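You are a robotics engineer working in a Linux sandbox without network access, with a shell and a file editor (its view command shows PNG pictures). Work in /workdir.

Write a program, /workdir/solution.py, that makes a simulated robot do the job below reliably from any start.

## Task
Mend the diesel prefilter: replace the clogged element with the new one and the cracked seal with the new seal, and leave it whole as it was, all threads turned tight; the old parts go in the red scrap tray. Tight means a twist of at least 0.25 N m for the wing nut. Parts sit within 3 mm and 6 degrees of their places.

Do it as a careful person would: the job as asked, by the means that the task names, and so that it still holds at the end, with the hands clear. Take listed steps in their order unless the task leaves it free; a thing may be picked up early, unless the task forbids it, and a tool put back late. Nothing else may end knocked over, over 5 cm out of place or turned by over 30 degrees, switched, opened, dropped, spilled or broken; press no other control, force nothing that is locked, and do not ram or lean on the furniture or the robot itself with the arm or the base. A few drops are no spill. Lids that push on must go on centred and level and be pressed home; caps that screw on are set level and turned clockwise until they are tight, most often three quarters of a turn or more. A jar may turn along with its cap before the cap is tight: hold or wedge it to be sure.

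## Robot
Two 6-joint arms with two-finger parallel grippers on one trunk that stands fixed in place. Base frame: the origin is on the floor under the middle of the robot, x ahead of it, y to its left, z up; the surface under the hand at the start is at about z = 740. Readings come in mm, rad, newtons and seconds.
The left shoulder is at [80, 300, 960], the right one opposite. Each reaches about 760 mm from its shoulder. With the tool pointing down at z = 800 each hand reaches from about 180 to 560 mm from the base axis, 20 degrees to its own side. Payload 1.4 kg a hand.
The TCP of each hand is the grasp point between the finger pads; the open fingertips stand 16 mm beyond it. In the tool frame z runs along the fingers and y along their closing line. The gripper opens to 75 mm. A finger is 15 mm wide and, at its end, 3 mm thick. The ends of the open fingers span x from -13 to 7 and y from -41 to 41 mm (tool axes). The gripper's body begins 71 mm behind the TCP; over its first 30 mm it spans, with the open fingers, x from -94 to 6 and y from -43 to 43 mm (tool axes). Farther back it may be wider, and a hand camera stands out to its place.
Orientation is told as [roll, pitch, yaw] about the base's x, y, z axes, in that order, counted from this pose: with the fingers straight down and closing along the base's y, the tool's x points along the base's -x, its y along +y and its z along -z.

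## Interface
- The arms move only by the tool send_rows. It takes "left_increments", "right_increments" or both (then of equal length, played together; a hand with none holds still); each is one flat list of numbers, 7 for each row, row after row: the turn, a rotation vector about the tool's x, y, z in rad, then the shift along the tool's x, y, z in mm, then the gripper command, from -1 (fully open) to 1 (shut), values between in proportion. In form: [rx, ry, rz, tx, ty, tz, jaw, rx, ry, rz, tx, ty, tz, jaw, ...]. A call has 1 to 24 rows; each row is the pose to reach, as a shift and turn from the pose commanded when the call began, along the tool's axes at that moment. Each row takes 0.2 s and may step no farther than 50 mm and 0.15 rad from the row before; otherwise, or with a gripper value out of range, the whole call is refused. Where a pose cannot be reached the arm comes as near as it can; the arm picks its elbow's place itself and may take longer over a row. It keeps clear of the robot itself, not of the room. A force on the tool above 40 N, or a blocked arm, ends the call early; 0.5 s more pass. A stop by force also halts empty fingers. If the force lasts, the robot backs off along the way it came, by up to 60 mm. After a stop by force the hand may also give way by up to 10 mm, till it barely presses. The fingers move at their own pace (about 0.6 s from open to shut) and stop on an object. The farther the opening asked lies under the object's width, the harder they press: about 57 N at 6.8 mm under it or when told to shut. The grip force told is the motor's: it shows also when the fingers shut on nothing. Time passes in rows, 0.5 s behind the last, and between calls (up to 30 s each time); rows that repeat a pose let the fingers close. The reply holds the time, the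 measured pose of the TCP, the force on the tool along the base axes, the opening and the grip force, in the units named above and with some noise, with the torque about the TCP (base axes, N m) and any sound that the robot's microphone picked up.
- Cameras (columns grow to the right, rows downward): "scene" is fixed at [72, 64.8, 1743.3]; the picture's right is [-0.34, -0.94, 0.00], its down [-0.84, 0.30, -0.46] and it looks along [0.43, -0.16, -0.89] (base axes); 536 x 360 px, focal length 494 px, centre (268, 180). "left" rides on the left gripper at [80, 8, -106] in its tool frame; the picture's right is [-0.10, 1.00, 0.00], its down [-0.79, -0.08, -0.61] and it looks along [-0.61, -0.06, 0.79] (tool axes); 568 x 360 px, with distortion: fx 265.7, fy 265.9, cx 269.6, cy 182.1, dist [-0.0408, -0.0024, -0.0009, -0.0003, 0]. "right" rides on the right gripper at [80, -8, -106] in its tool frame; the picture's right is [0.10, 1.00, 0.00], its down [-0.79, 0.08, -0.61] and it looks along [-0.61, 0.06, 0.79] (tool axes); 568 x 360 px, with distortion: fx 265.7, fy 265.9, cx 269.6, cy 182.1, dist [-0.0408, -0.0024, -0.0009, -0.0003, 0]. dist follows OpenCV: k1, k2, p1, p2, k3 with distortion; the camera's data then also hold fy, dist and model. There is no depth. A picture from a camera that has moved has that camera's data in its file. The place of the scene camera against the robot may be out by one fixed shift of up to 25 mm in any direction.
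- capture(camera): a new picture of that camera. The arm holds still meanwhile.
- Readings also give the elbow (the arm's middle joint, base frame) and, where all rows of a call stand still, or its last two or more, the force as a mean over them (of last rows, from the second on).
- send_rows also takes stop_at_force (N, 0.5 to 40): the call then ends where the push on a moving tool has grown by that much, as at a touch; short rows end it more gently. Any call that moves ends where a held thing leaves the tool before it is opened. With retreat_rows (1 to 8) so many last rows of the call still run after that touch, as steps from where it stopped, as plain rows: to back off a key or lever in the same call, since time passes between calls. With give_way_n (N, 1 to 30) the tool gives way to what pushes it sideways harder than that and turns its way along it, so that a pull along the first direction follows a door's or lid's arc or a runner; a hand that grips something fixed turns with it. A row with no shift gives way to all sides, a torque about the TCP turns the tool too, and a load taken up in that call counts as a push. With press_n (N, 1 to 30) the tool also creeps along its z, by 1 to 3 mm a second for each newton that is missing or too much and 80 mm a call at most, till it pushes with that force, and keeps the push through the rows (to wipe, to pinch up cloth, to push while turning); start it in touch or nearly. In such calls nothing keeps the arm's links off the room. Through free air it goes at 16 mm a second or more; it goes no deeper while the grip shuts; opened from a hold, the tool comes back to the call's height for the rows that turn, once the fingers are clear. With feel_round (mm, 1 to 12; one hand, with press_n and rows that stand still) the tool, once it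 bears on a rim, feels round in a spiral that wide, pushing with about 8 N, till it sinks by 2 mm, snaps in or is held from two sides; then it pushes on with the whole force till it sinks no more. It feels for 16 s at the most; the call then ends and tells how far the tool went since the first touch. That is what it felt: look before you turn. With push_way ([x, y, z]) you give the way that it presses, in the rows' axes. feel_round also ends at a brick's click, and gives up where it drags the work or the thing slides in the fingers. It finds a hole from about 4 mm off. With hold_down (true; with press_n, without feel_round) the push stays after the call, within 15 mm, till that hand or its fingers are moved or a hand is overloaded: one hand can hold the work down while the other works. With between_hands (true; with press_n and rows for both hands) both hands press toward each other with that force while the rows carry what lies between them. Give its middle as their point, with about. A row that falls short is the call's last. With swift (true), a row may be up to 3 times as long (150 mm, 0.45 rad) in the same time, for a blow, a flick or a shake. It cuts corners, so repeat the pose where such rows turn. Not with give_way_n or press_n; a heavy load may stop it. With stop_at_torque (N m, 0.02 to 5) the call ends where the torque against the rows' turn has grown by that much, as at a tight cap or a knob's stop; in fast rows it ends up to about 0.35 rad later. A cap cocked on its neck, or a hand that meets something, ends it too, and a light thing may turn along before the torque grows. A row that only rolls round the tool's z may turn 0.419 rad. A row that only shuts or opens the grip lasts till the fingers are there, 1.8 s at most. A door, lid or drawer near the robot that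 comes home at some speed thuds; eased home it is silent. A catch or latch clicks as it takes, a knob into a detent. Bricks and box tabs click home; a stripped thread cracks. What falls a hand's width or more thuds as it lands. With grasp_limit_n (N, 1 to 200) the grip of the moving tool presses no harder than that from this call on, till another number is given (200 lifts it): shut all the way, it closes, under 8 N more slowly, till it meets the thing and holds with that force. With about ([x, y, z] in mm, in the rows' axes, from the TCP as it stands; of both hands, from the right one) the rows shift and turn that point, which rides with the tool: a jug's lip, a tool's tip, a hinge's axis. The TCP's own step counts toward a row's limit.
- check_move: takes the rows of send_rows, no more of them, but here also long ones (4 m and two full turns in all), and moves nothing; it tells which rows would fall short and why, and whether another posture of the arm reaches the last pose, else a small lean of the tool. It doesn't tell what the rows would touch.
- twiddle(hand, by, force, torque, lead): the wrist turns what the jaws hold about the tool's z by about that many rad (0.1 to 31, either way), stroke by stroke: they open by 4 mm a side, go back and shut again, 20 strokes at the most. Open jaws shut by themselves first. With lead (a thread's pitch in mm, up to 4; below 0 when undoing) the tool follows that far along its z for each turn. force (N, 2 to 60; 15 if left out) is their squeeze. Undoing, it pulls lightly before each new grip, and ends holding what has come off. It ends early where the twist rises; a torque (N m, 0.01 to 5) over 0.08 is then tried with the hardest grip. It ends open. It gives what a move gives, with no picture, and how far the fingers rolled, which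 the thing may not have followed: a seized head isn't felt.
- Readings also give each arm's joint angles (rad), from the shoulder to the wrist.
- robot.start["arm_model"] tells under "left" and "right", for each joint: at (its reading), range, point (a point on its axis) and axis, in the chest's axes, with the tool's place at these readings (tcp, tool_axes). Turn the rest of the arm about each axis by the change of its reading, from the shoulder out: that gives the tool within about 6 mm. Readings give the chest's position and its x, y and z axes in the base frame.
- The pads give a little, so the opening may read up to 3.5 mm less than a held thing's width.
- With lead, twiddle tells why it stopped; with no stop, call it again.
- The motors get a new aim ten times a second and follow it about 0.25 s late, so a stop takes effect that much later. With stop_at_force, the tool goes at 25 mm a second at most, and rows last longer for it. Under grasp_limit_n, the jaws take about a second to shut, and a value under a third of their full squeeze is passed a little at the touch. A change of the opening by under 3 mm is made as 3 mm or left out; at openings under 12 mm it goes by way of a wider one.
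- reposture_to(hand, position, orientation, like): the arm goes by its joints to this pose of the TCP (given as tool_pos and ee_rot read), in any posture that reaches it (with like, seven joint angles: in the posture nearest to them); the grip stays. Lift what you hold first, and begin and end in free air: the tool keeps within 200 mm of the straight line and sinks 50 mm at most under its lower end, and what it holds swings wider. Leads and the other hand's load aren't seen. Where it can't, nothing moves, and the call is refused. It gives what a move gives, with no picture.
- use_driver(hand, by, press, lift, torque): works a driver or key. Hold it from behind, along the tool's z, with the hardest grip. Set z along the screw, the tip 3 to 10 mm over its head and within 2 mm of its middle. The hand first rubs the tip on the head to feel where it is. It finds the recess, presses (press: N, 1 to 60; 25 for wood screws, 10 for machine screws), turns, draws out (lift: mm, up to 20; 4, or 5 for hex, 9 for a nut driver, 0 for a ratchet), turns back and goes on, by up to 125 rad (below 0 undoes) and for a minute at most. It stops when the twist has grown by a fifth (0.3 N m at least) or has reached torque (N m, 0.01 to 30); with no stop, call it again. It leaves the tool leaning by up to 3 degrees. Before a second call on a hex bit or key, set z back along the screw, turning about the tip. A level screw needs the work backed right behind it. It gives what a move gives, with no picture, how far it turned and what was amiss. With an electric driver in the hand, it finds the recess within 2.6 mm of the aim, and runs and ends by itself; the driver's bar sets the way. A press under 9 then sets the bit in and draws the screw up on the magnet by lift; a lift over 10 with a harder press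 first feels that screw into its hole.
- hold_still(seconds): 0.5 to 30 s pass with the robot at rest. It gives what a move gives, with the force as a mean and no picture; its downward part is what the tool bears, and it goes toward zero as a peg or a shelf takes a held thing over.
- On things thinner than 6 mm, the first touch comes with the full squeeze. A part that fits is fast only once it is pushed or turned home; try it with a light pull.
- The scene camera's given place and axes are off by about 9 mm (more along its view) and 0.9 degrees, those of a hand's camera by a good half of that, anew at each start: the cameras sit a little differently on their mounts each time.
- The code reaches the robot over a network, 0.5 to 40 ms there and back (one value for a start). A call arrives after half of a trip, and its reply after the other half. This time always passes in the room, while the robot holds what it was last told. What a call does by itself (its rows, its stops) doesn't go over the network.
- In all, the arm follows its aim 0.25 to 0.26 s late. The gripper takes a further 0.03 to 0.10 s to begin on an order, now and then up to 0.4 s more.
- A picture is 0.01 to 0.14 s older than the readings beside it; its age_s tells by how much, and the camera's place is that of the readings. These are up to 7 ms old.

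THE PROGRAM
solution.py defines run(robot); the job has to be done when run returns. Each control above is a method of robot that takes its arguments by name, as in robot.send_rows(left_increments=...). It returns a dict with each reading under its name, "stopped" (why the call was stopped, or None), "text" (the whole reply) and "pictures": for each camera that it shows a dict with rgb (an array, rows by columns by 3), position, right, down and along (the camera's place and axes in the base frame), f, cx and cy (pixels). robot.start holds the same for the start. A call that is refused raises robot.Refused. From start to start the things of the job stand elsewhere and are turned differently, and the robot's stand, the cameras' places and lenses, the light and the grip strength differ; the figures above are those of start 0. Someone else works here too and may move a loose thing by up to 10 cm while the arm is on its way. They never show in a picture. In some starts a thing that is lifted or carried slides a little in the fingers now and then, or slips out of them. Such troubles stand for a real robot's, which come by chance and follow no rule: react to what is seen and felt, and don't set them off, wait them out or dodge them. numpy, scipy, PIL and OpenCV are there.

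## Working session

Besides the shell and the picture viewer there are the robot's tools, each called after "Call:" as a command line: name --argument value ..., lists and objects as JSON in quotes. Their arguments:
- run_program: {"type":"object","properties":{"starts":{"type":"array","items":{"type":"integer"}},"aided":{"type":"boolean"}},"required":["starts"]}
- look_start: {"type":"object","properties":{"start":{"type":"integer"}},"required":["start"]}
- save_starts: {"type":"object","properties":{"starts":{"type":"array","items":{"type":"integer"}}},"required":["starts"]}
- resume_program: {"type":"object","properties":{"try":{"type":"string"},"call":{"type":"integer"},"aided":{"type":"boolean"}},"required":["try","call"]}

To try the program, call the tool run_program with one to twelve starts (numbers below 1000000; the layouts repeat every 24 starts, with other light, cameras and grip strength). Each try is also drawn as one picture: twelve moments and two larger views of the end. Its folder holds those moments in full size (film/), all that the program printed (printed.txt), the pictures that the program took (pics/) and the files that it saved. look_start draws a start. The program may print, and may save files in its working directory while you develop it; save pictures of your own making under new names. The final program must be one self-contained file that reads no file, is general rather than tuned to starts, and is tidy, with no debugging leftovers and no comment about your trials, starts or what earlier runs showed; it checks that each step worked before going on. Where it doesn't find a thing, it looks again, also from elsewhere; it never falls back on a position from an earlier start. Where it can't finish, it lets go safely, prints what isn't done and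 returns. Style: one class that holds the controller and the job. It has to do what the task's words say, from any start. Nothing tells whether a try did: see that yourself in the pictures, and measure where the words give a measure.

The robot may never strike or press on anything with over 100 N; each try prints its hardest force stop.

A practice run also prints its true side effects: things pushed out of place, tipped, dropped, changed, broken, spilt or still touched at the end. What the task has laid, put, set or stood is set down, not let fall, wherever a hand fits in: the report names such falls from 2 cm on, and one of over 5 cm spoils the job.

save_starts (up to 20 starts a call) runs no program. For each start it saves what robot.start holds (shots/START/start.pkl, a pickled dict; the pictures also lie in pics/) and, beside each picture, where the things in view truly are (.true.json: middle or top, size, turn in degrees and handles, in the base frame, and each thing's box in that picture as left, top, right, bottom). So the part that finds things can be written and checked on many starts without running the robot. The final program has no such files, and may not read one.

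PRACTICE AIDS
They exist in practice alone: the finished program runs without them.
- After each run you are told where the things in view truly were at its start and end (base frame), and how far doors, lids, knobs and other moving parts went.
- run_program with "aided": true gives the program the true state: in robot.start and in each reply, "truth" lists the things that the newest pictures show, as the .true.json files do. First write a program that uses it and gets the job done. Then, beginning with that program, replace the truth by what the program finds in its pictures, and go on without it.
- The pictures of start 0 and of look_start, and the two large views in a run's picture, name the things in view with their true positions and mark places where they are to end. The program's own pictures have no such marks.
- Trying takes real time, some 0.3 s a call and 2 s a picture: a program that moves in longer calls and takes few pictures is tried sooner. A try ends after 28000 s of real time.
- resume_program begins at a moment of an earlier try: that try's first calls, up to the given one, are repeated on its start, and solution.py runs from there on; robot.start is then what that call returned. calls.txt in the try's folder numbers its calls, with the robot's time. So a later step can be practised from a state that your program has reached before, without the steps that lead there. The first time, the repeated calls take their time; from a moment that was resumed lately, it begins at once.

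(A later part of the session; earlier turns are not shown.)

```bash
cd /workdir; wc -l src/*.py dev/*.py | tail -60; ls runs | tail -30
```

```text
   268 src/70_job.py
     4 src/90_run.py
    11 dev/c1.py
    14 dev/cache.py
    10 dev/calls.py
    32 dev/drop.py
    57 dev/dry.py
    30 dev/ds.py
    26 dev/e1.py
    28 dev/e10.py
    21 dev/e11.py
    19 dev/e12.py
    12 dev/e13.py
    23 dev/e14.py
    16 dev/e15.py
    18 dev/e16.py
    15 dev/e17.py
    11 dev/e18.py
    16 dev/e19.py
    19 dev/e2.py
    18 dev/e3.py
    12 dev/e4.py
    16 dev/e5.py
    15 dev/e6.py
    44 dev/e7.py
    23 dev/e8.py
    38 dev/e9.py
     9 dev/ed.py
    32 dev/fitkin.py
    35 dev/fitkin2.py
    66 dev/full.py
   102 dev/geo.py
    21 dev/geo1.py
    21 dev/geo2.py
    47 dev/geo3.py
    40 dev/kin.py
    42 dev/lg.py
    30 dev/lib0.py
    37 dev/lib1.py
    16 dev/m1.py
    20 dev/m2.py
    10 dev/m3.py
    21 dev/mont.py
    10 dev/near.py
    18 dev/ortho.py
    46 dev/rec.py
    64 dev/sfm.py
    15 dev/t.py
    16 dev/v1.py
    10 dev/v2.py
    24 dev/v3.py
     9 dev/v4.py
    21 dev/v5.py
    22 dev/v6.py
    17 dev/v7.py
    15 dev/v8.py
    15 dev/v9.py
    36 dev/vis0.py
    41 dev/x1.py
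  3422 total
041_start134
041_start143
042_start16
043_start131
044_start131
045_start121
046_start144
046_start145
046_start146
046_start147
046_start148
046_start149
046_start150
046_start151
046_start152
046_start153
046_start154
046_start155
047_start148
047_start152
047_start153
047_start156
047_start157
047_start158
047_start159
047_start160
047_start161
047_start162
047_start163
047_start164
```

```bash
cd /workdir; cat src/10_head.py src/20_shapes.py src/25_parts.py src/27_grips.py
```

```text
"""Mend the diesel prefilter: new element, new seal, old parts into the scrap tray.

The filter is bolted down, so it serves as the landmark on which both arms and their
cameras are calibrated. Every part is found by its colours, measured by its edges,
and measured again in the fingers before it is threaded over the stud.
Lengths are in mm, angles in rad, poses are 4 x 4 matrices.
"""
from contextlib import suppress
from dataclasses import dataclass
from itertools import product
from types import SimpleNamespace
from typing import Callable

import cv2
import numpy as np
from scipy.spatial.transform import Rotation

HANDS = ("right", "left")
BENCH = 740.0
OPEN = 75.0
DEGREE = np.pi / 180
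X, Y, Z = np.eye(3)


# ---------------------------------------------------------------- poses

def frame(turn=(0, 0, 0), shift=(0, 0, 0)):
    """Pose(s) from rotation vector(s) and shift(s)."""
    turn, shift = np.broadcast_arrays(np.asarray(turn, float), np.asarray(shift, float))
    pose = np.zeros(turn.shape[:-1] + (4, 4))
    matrices = Rotation.from_rotvec(turn.reshape(-1, 3).copy()).as_matrix()
    pose[..., :3, :3] = matrices.reshape(turn.shape[:-1] + (3, 3))
    pose[..., :3, 3] = shift
    pose[..., 3, 3] = 1
    return pose


def shifted(shift):
    return frame(shift=shift)


def turned(axis, angle):
    return frame(turn=np.multiply.outer(angle, axis))


def step(change):
    """Pose(s) from six numbers: the shift, then the rotation vector."""
    return frame(change[..., 3:], change[..., :3])


def gap(first, second):
    """The six numbers that lead from the first pose to the second, in the first one's axes."""
    between = np.linalg.inv(first) @ second
    turn = Rotation.from_matrix(between[..., :3, :3].reshape(-1, 3, 3)).as_rotvec()
    return np.concatenate([between[..., :3, 3], turn.reshape(between.shape[:-2] + (3,))], -1)


def carry(pose, points):
    """Points given in a pose's axes, in the axes outside it."""
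    return np.atleast_2d(points) @ np.swapaxes(pose[..., :3, :3], -1, -2) + pose[..., None, :3, 3]


def unit(vectors):
    return vectors / (np.linalg.norm(vectors, axis=-1, keepdims=True) + 1e-12)


def wrap(angle, period=2 * np.pi):
    return (angle + period / 2) % period - period / 2


def bearing(vector):
    return np.arctan2(vector[..., 1], vector[..., 0])


def lean(pose):
    """The angle between a pose's z and the vertical."""
    return np.arccos(np.clip(pose[..., 2, 2], -1, 1))


def tool_pose(position, heading, tilt=0.0):
    """The tool pointing down, its camera looking along the heading, tilted toward the heading."""
    return shifted(position) @ turned(Z, heading) @ turned(Y, np.pi - np.asarray(tilt))


def spread(shift, turn, pose=np.eye(4)):
    """Covariance of a pose, in its own axes, from standard deviations in the axes outside it."""
    sizes = np.r_[np.broadcast_to(shift, 3), np.broadcast_to(turn, 3)]
    root = sizes[:, None] * np.kron(np.eye(2), pose[:3, :3])
    return root.T @ root


def grid(*axes):
    return np.stack(np.meshgrid(*axes, indexing="ij"), -1).reshape(-1, len(axes)).astype(float)



# ---------------------------------------------------------------- shapes
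# An edge is a row of ten numbers: point, direction, and the change in red, green, blue and
# saturation that is expected when it is crossed from left to right (all zero: any change).

BRIGHTER = np.array([0.33, 0.34, 0.33, 0])
WARMER = np.array([0.8, 0.2, -1, 0])
REDDER = np.array([1.0, -1, 0, 0])
MORE_RED = np.array([1.0, 0, 0, 0])
PALER = np.array([0.0, 0, 0, -1])
ANY = np.zeros(4)
WOOD, GREY, WHITE, CHARCOAL, BLACK, RED, BLUE, GREEN, YELLOW, AMBER = range(10)
FACING, BESIDE = 0, 1


def line(start, end, count, change):
    start, end = np.asarray(start, float), np.asarray(end, float)
    points = start + np.outer((np.arange(count) + 0.7) / (count + 0.4), end - start)
    return np.c_[points, np.tile(np.r_[unit(end - start), change], (count, 1))]


def circle(radius, height, count, centre=(0, 0)):
    angle = (np.arange(count) + 0.5) * 2 * np.pi / count
    return np.c_[centre[0] + radius * np.cos(angle), centre[1] + radius * np.sin(angle),
                 np.full(count, height)]


def rim(radius, height, count, change, centre=(0, 0)):
    return np.c_[circle(radius, height, count, centre), np.cross(Z, circle(1, 0, count)),
                 np.tile(change, (count, 1))]


def around(edges, inside, eye):
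    """The edges, directed so that the eye has the point inside on their left."""
    points, directions = edges[:, :3], edges[:, 3:6]
    sense = np.sign((np.cross(directions, eye - points) * (points - inside)).sum(1))
    return np.c_[points, directions * sense[:, None], edges[:, 6:]]


def drum(radius, foot, top, eye, change):
    """The outline of an upright cylinder."""
    edges = []
    for height, open_end in ((foot, eye[2] < foot), (top, eye[2] > top)):
        end = rim(radius, height, int(12 + 1.5 * radius), change)
        edges.append(end[(end[:, :2] @ eye[:2] > radius ** 2) != open_end])
    half = np.arccos(min(1.0, radius / (np.hypot(*eye[:2]) + 1e-9)))
    if half > 0.6:
        for angle in bearing(eye) + np.array([half, -half]):
            side = radius * np.array([np.cos(angle), np.sin(angle)])
            edges.append(line([*side, foot], [*side, top], int((top - foot) / 4.5), change))
    return around(np.concatenate(edges), Z * (foot + top) / 2, eye)


def bore(radius, foot, top, eye, change):
    """The mouth of a hole, at the end that is turned to the eye."""
    height = top if eye[2] > top else foot
    edges = around(rim(radius, height, 14, change), Z * height, eye)
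    return edges if abs(unit(eye - Z * (foot + top) / 2)[2]) > 0.45 else edges[:0]


def slab(low, high, eye, spacing, change, taper=0.0):
    """The outline of a flat box between two corners, its foot set in by the taper."""
    corners = np.array([low[:2], (high[0], low[1]), high[:2], (low[0], high[1])], float)
    sides = []
    for start, end in zip(corners, np.roll(corners, -1, 0)):
        side = line([*start, high[2]], [*end, high[2]], int(np.hypot(*(end - start)) / spacing), change)
        outward = np.cross(side[0, 3:6], Z)
        down = (low[2] - high[2]) * Z - taper * outward
        if (eye - side[0, :3]) @ np.cross(down, side[0, 3:6]) > 0:
            side[:, :3] += down
        sides.append(side)
    return np.concatenate(sides)


def hoop(radius, thickness, height, eye, change, sparse):
    """The outline of a ring whose section is a rounded square, sparse where its shadow lies."""
    edges = rim(radius, height, 48, change)
    points, directions = edges[:, :3], edges[:, 3:6]
    across = unit(np.cross(directions, eye - points))
    across *= thickness * (1 + 0.45 * across[:, 2:] ** 2 * (1 - across[:, 2:] ** 2))
    edges = np.r_[np.c_[points + across, directions, edges[:, 6:]],
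                  np.c_[points - across, -directions, edges[:, 6:]]]
    return edges[(edges[:, 2] > height - thickness / 3) | (np.arange(len(edges)) % sparse == 0)]


def behind(points, eye, cylinder, grown=0.0):
    """Which points an upright cylinder (x, y, radius, foot, top) hides from the eye."""
    x, y, radius, foot, top = cylinder
    ray = eye - points + 1e-9
    ends = (np.array([[foot - grown], [top + grown]]) - points[:, 2]) / ray[:, 2]
    first, last = np.maximum(ends.min(0), 0), np.minimum(ends.max(0), 1)
    offset = points[:, :2] - (x, y)
    nearest = np.clip(-(offset * ray[:, :2]).sum(1) / (ray[:, :2] ** 2).sum(1), first, last)
    miss = np.linalg.norm(offset + nearest[:, None] * ray[:, :2], axis=1)
    return (first < last) & (miss < radius + grown)


def distance(shape, points):
    """How far points, given in a thing's axes, lie outside its cylinders and boxes."""
    def outside(*excess):
        return (np.sqrt(sum(np.maximum(part, 0) ** 2 for part in excess))
                + np.minimum(np.max(excess, axis=0), 0))

    x, y, z = points.T
    return np.min(
        [outside(np.hypot(x - at_x, y - at_y) - radius, np.maximum(foot - z, z - top))
         for at_x, at_y, radius, foot, top in shape.cylinders]
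        + [outside(*(np.abs(carry(np.linalg.inv(middle), points)) - half).T)
           for middle, half in shape.boxes], axis=0)


def box(low, high, pose=np.eye(4)):
    """A box between two corners, as the pose of its middle and its half sizes."""
    return pose @ shifted(np.add(low, high) / 2), np.subtract(high, low) / 2


def skin(low, high, spacing):
    """Points on the faces of a box."""
    points = grid(*(np.linspace(a, b, int((b - a) / spacing) + 2) for a, b in zip(low, high)))
    return points[((points == low) | (points == high)).any(1)]


def patch(points, colour, weight, normals=(0, 0, 0), kind=FACING):
    """Where a colour is expected or, with a negative weight, not expected.

    A point counts where its normal faces the eye (zero: always) or, if it lies beside
    the thing, where its normal stands across the view.
    """
    points = np.atleast_2d(points)
    return np.c_[points, np.broadcast_to(normals, points.shape),
                 np.tile([colour, weight / len(points), kind], (len(points), 1))]


def mantle(radius, heights, colour, weight, kind=FACING):
    """Patches round an upright cylinder."""
    return np.concatenate([patch(circle(radius, height, 12), colour, weight / len(heights),
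                                 circle(1, 0, 12), kind) for height in heights])


def lid(radius, height, sense, colour, weight):
    """Patches on a cylinder's end: its colour inside the rim, and another one outside."""
    return np.concatenate([patch(circle(0.6 * radius, height, 5), colour, weight / 4, sense * Z),
                           patch(circle(radius - 2.5, height, 9), colour, weight / 2, sense * Z),
                           patch(circle(radius + 5, height, 9), colour, -weight / 2, sense * Z)])


# ---------------------------------------------------------------- the gripper

FINGER_OUTLINE = np.array([
    (6.4, 20.5, -46), (6.1, 13.3, -28), (5.2, 7.3, -11), (5.2, 5.5, 0), (5.05, 2.7, 15.5),
    (4.5, 1.6, 16), (4.5, 0.25, 16), (-6.5, 0.25, 15.8), (-15.7, 0.1, 5), (-28.6, 0.75, -10),
    (-48.3, 2.1, -32)])


def finger_edges(opening):
    edges = []
    for side in (1, -1):
        outline = (FINGER_OUTLINE + Y * opening / 2) * (1, side, 1)
        edges += [line(a, b, 4, side * BRIGHTER) for a, b in zip(outline, outline[1:])]
    return np.concatenate(edges)


def gripper_balls(opening):
    """Balls (x, y, z, radius) in the tool's axes that stand for fingers, rail, camera and wrist.

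    The radii at the fingertips are negative, since they may touch lightly.
    """
    front, back = FINGER_OUTLINE[:5], FINGER_OUTLINE[:6:-1]
    finger = []
    for z in (16, 12, 7, 1, -6, -14, -22, -30, -38, -46):
        last, first = np.interp(z, front[:, 2], front[:, 0]), np.interp(z, back[:, 2], back[:, 0])
        first -= max(0, back[0, 2] - z)
        thickness = np.interp(z, front[:, 2], front[:, 1])
        for share in np.linspace(0, 1, int((last - first) / 11) + 2):
            x = first + share * (last - first)
            finger += [(x, opening / 2, z), (x, opening / 2 + thickness * (0.5 + share / 2), z)]
    half = max(58, opening / 2 + 31)
    points = np.r_[finger, np.multiply(finger, (1, -1, 1)),
                   grid(np.linspace(-94, 7, 10), np.linspace(-half, half, 13), [-55]),
                   grid([-94, 7], np.linspace(-half, half, 13), [-72, -90]),
                   grid(np.linspace(-80, -7, 5), [-half, half], [-72, -90])]
    return np.r_[np.c_[points, np.interp(points[:, 2], (0, 12), (0, -2))],
                 grid([-45], [0], [-110, -140], [32]), grid([-45], [0], [-180, -220], [45]),
                 grid([5, 25, 45, 65], [-10, 10], [-123], [7]), grid([85], [-14, 14], [-120], [20])]


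# ---------------------------------------------------------------- the things
# Each thing's origin is in the middle of its foot, with z up as it stands in the filter.

SEAL_RADIUS = 26.0
SPIGOT_TOP, STUD_TOP = 63.0, 161.0
PITCH, NUT_FREE = 1.25, 155.5
WING = np.array([(9.5, 3.6), (14.5, 4.6), (22.4, 12), (21.5, 22.3), (14.7, 22.4), (9.5, 14.8)])
SEATS = {"old seal": 50, "new seal": 50, "old element": 63, "new element": 63,
         "collar": 123, "bowl": 56, "nut": 148}
RINGS = ("old seal", "new seal")


@dataclass
class Shape:
    """What a thing looks like, what room it takes, and how it can lie on the bench."""

    edges: Callable
    patches: list
    colour: int
    middle: tuple
    cylinders: list = ()
    boxes: list = ()
    rests: list = (np.eye(4),)
    symmetry: float = 0.0
    stride: float = 6.0
    yaw_stride: float = 0.25
    hollow: float = 8.0

    def __post_init__(self):
        self.patches = np.concatenate(self.patches)
        self.shell = np.concatenate(
            [circle(radius, height, 4 * int(radius / 6 + 1), (x, y))
             for x, y, radius, foot, top in self.cylinders for height in (foot, top)]
            + [carry(middle, skin(-half, half, 1000)) for middle, half in self.boxes] + [[(0, 0, 0)]])
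        self.bounds = self.shell.min(0), self.shell.max(0)


def head_edges(eye):
    washers = [rim(7.95, 10, 10, -BRIGHTER, centre) for centre in product((-37, 37), (-62, 62))]
    return np.concatenate([
        slab((-49.5, -74.55, 3.2), (49.5, 74.55, 7.4), eye, 5, WARMER),
        slab((-47.95, -45.1, 9.1), (-36.15, 45.1, 9.1), eye, 3.9, -BRIGHTER),
        rim(33.6, 34, 16, ANY), *washers])


def nut_edges(eye):
    hub = drum(8.85, 0.6, 13.8, eye, PALER)
    edges = [hub[np.abs(hub[:, 0]) > 4], bore(4.4, 0, 13.8, eye, BRIGHTER)]
    for side in (1, -1):
        corners = np.c_[np.zeros(len(WING)), WING * (side, 1)]
        for start, end in zip(corners, corners[1:]):
            in_view = side * np.cross(end - start, X) @ (eye - start) > 0
            face = 2.1 * X * np.sign(eye[0]) * (-1 if in_view else 1)
            edge = line(start + face, end + face, int(np.linalg.norm(end - start) / 2), PALER)
            edges.append(around(edge, corners.mean(0), eye))
    return np.concatenate(edges)


def collar_edges(eye):
    return np.r_[drum(16.95, 0.9, 2.7, eye, ANY), drum(11.6, 3, 19, eye, ANY),
                 bore(6.3, 0, 19, eye, BRIGHTER)]


def bowl_edges(eye):
    top, hole = rim(27.4, 91.7, 48, ANY), bore(4.6, 89, 92, eye, ANY)
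    steepness = unit(eye - 92 * Z)[2]
    if steepness > 0.78:
        return np.r_[top, hole]
    cap = np.r_[drum(27.75, 83, 91.8, eye, ANY), hole]
    if steepness > 0.45:
        return np.r_[cap, top[top[:, :2] @ unit(eye[:2]) > 12]]
    wall, joint = drum(27.3, 0, 80, eye, PALER), top if steepness > 0 else rim(27.6, 83, 48, ANY)
    return np.r_[cap, wall[wall[:, 2] < 80], joint[joint[:, :2] @ unit(eye[:2]) > 12]]


def leaflet_edges(eye):
    left, right = carry(LEAFLET_FACE, [(0, 210, 0), (0, 210, 200), (0, -210, 0), (0, -210, 200)]
                        ).reshape(2, 2, 3)
    return np.r_[line(left[1], left[0], 12, -PALER), line(left[0], right[0], 40, -PALER),
                 line(right[0], right[1], 12, -PALER)]


def lying(height, middle, pitch=np.pi / 2, roll=0.0):
    """The pose of a thing that has fallen over, with the middle of its axis at this height."""
    return frame(pitch * Y, height * Z) @ frame(roll * Z, -middle * Z)


def element_edges(eye):
    caps, pleats = (drum(radius, 0.3, 59.7, eye, ANY) for radius in (20.3, 19.85))
    end = rim(20.25, 59.5 if eye[2] > 30 else 0.5, 40, ANY)
    return np.r_[caps[caps[:, 5] == 0], pleats[pleats[:, 5] != 0], bore(6.4, 0, 60, eye, BRIGHTER),
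                 end[end[:, :2] @ unit(eye[:2]) > 9]]


def element(pleats, caps):
    return Shape(
        element_edges,
        [*caps, mantle(20, (9, 30, 51), pleats, 2), mantle(26, (10, 30, 50), pleats, -3, BESIDE),
         patch([(0, 0, -9), (0, 0, 69)], pleats, -0.4, [-Z, Z], BESIDE)],
        pleats, (0, 0, 30), cylinders=[(0, 0, 20.3, 0, 60)], rests=[np.eye(4), lying(20.3, 30)])


def seal(colour, change, sparse, rests):
    return Shape(
        lambda eye: hoop(SEAL_RADIUS, 3, 3, eye, change, sparse),
        [patch(circle(SEAL_RADIUS, 3, 24), colour, 2), patch(circle(15, 3, 8), colour, -0.5),
         patch(circle(35, 3, 12), colour, -0.5)],
        colour, (0, 0, 3), cylinders=[(*at[:2], 3, 0.5, 5.5) for at in circle(SEAL_RADIUS, 0, 20)],
        rests=rests, stride=4, hollow=26)


LEAFLET_FACE = frame(30 * DEGREE * Y, -96 * X)
BARE_BENCH = patch(np.r_[circle(15, 0, 4), circle(45, 0, 8)], WOOD, 1)
TRAY_RIM = slab((-63.5, -93.3, 30), (63.5, 93.3, 30), Z, 30, ANY)
TRAY_OUTWARD = np.cross(TRAY_RIM[:, 3:6], Z)
SHAPES = {
    "head": Shape(
        head_edges,
        [patch(grid([-2, 2], [-68, -63], [23]), BLUE, 2, unit(0.6 * Z - Y)),
         patch(grid([-2, 2], [63, 68], [23]), RED, 2, unit(0.6 * Z + Y)),
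         patch(grid([-42], [-42, 42], [9]), WHITE, 0.5),
         patch(grid([-44, -30, 22, 44], [-69, -50, 50, 69], [8]), GREY, 3),
         patch(grid([-58, 58], [-66, -40, 40, 66], [4]), WOOD, 1.5),
         patch(grid([-42, -25, 25, 42], [-83, 83], [4]), WOOD, 1.5)],
        GREY, (0, 0, 4), symmetry=2 * np.pi, stride=9, hollow=15, boxes=[box((-50, -75, 0), (50, 75, 9))],
        cylinders=[(0, 0, 33.6, 8, 34), (0, 0, 27, 34, 50), (0, 0, 25.5, 50, 57.5),
                   (0, 0, 22, 50, SPIGOT_TOP), (0, 0, 5.5, SPIGOT_TOP, 135), (0, 0, 4, 135, STUD_TOP)]
        + [(0, y, 9.5, 12, 30) for y in (-66, -54, -41, 41, 54, 66)]),
    "nut": Shape(
        nut_edges,
        [patch(grid([0], [-19, -14, 14, 19], [12, 18]), YELLOW, 2), mantle(8, [6], YELLOW, 2),
         patch(grid([0], [-29, 29], [8, 18]), YELLOW, -0.8), mantle(15, [2], YELLOW, -1, BESIDE),
         patch(grid([-16, 16], [-19, 19], [14]), YELLOW, -0.8)],
        YELLOW, (0, 0, 7), symmetry=np.pi, stride=4,
        rests=[np.eye(4), lying(9, 7, roll=0.3), lying(9, 7, roll=-0.3), lying(11.3, 7, 2.23)],
        cylinders=[(0, 0, 9.3, 0, 14)] + [(0, y, 2.5, 8, 23) for y in (-20, -16, -12, 12, 16, 20)]),
    "collar": Shape(
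        collar_edges,
        [patch(circle(9.5, 18, 8), WHITE, 1, Z), patch(circle(14, 2, 10), GREY, 1),
         patch(circle(9.5, 16, 8), GREY, 1, -Z), patch([0, 0, 19], WHITE, -0.2, Z),
         patch(circle(23, -2, 12), GREY, -1.5), mantle(17, [16], GREY, -1, BESIDE)],
        GREY, (0, 0, 7), cylinders=[(0, 0, 17, 0, 3), (0, 0, 12, 3, 19)], stride=4,
        rests=[np.eye(4), lying(15, 7, 1.87), lying(12, 7, np.pi)], yaw_stride=0.4),
    "bowl": Shape(
        bowl_edges,
        [lid(29, 89, 1, GREY, 2), mantle(27, [87], GREY, 1.5), mantle(27, (20, 60), GREY, -0.5),
         patch(np.r_[circle(20, 10, 6), circle(20, 45, 6)], AMBER, 1, -Z),
         mantle(34, (15, 50), AMBER, -1.5, BESIDE), mantle(34, [87], GREY, -1, BESIDE)],
        GREY, (0, 0, 86), cylinders=[(0, 0, 27.8, 0, 92)], rests=[np.eye(4), lying(27.6, 46)], hollow=26),
    "old element": element(BLACK, [
        patch(circle(14, 60, 8), BLACK, -1, Z), patch(circle(2, 60, 3), BLACK, 0.4, Z),
        patch(circle(14, 0, 8), BLACK, -1, -Z), patch(circle(2, 0, 3), BLACK, 0.4, -Z)]),
    "new element": element(YELLOW, [lid(20, 60, 1, GREY, 1), lid(20, 0, -1, GREY, 1)]),
    "old seal": seal(CHARCOAL, MORE_RED, 3, [np.eye(4)]),
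    "new seal": seal(GREEN, REDDER, 1, [np.eye(4), shifted(12 * Z)]),
    "rest": Shape(
        lambda eye: slab((-15.8, -39.8, 12), (15.8, 39.8, 12), eye, 3, -BRIGHTER),
        [patch(grid([-10, 10], [-35, 0, 35], [12]), WOOD, 1)],
        WOOD, (0, 0, 12), symmetry=np.pi, boxes=[box((-16, -40, 0), (16, 40, 12))]),
    "tray": Shape(
        lambda eye: slab((-63.5, -93.3, 0), (63.5, 93.3, 30), eye, 9, -REDDER, taper=4),
        [patch(TRAY_RIM[:, :3] - 6 * TRAY_OUTWARD - 6 * Z, RED, 2),
         patch(TRAY_RIM[:, :3] + 6 * TRAY_OUTWARD, RED, -1.5, -TRAY_OUTWARD),
         patch(TRAY_RIM[:, :3] + 6 * TRAY_OUTWARD - 30 * Z, RED, -1.5, TRAY_OUTWARD)],
        RED, (0, 0, 4), symmetry=np.pi, stride=9, yaw_stride=0.15,
        boxes=[box((-65, -95, -10), (65, 95, 4)), box((-69, -99, 0), (-58, 99, 32)),
               box((58, -99, 0), (69, 99, 32)), box((-69, -99, 0), (69, -88, 32)),
               box((-69, 88, 0), (69, 99, 32))]),
    "leaflet": Shape(
        leaflet_edges,
        [patch(carry(LEAFLET_FACE, grid([0], np.linspace(-204, 204, 12), [6, 130])), GREY, 2),
         patch(carry(LEAFLET_FACE, grid([0], [-204, 204], [30, 60, 90])), WHITE, 1),
         patch(carry(LEAFLET_FACE, grid([0], [-222, 222], [40, 70, 100])), WHITE, -1),
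         patch(grid([-106], np.linspace(-200, 200, 12), [0]), WOOD, 1.5)],
        GREY, (-60, 0, 62), symmetry=2 * np.pi, stride=16,
        boxes=[box((0, -210, 0), (200, 210, 306), LEAFLET_FACE)]),
}


# ---------------------------------------------------------------- the grips

@dataclass
class Grip:
    """A way to hold a part: the tool's pose in the part's axes, and how the fingers are set."""

    tool: np.ndarray
    gape: float
    width: float
    force: float
    cost: float
    backed: bool = False
    righting: bool = False


def across(height, pad, tilts, gape, width, force):
    """Grips across a part, with a point of the pads on its axis at this height.

    Those that come from far to the side only serve to stand a fallen part up.
    """
    return [Grip(tool_pose(height * Z, 0, tilt) @ shifted(np.negative(pad)), gape, width, force,
                 cost=8 * abs(tilt + 0.3) if abs(tilt) < 1 else 0, righting=abs(tilt) > 1)
            for tilt in tilts]


def by_the_wall():
    """Grips on a ring's wall: leaning outward, or upright where the ring is backed from below."""
    wall = shifted([-SEAL_RADIUS, 0, 3])
    grips = []
    for heading in (np.pi / 2, -np.pi / 2):
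        for tilt, cost in ((0, 0), (-0.3, 1), (0.25, 2)):
            leaning = wall @ turned(Y, -0.65) @ tool_pose([0, 0, 0], heading, tilt) @ shifted([1, 0, -11])
            grips.append(Grip(leaning, 17, 7.5, 25, cost))
        upright = wall @ tool_pose([0, 0, 0], heading, -0.38) @ shifted([3.5, 0, -14])
        grips.append(Grip(upright, 18, 6.3, 25, 2, backed=True))
    return grips


BEAM_FRONT, BEAM_TOP, MAST, OTHER_ARM = 150.0, 865.0, 80.0, 285.0
NUT_GAPE, NUT_PINCH, NUT_SQUEEZE = 57, 41, 38
CLASP = tool_pose(3 * Z, 0, -0.3) @ shifted(-7 * Z)
SPINS = np.arange(24) * np.pi / 12
TILTS = (-0.3, -0.1, 0.1, 0.3, 0.55, 0.8)
ALL_TILTS = TILTS + (1.05, 1.3, 1.57, 1.9, -1.05, -1.3, -1.57, -1.9)
GRIPS = {
    "nut": (across(16.5, (-2, 0, 5), TILTS, 58, 44.8, 30)
            + across(16.5, (-3.5, 0, 7), (1.05, 1.3, 1.57, -1.57, -1.9), 58, 44.5, 20)
            + across(16.5, (-4, 0, 10), (1.7, 2.1, -2.4), 58, 44.8, 30)),
    "bowl": across(72, (-2, 0, 5), ALL_TILTS, OPEN, 54.6, 25),
    "collar": (across(13, (-1, 0, 11), TILTS + (1.3, 1.57), 45, 22.8, 20)
               + across(1.5, (-1, 0, 10), (1.9, -1.9, 2.55, 2.8), 50, 33, 15)),
    "old element": across(46, (-2, 0, 5), ALL_TILTS, 60, 39.5, 20),
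    "new element": across(46, (-2, 0, 5), ALL_TILTS, 60, 39.5, 20),
    "old seal": by_the_wall(),
    "new seal": by_the_wall(),
}
# On the way down the stud: at which heights of its foot a part meets a narrow spot, and with
# which of its own heights; then the height at which it is let go.
GATES = {
    "new seal": ([(66, 0)], 63.5),
    "new element": ([(STUD_TOP, 0)], SEATS["new element"]),
    "collar": ([(STUD_TOP, 0)], SEATS["collar"]),
    "bowl": ([(125, 0), (75, 86)], SEATS["bowl"]),
    "nut": ([(STUD_TOP, 0)], NUT_FREE),
}


class Setback(Exception):
    """A step did not work out and has to be done again."""
```

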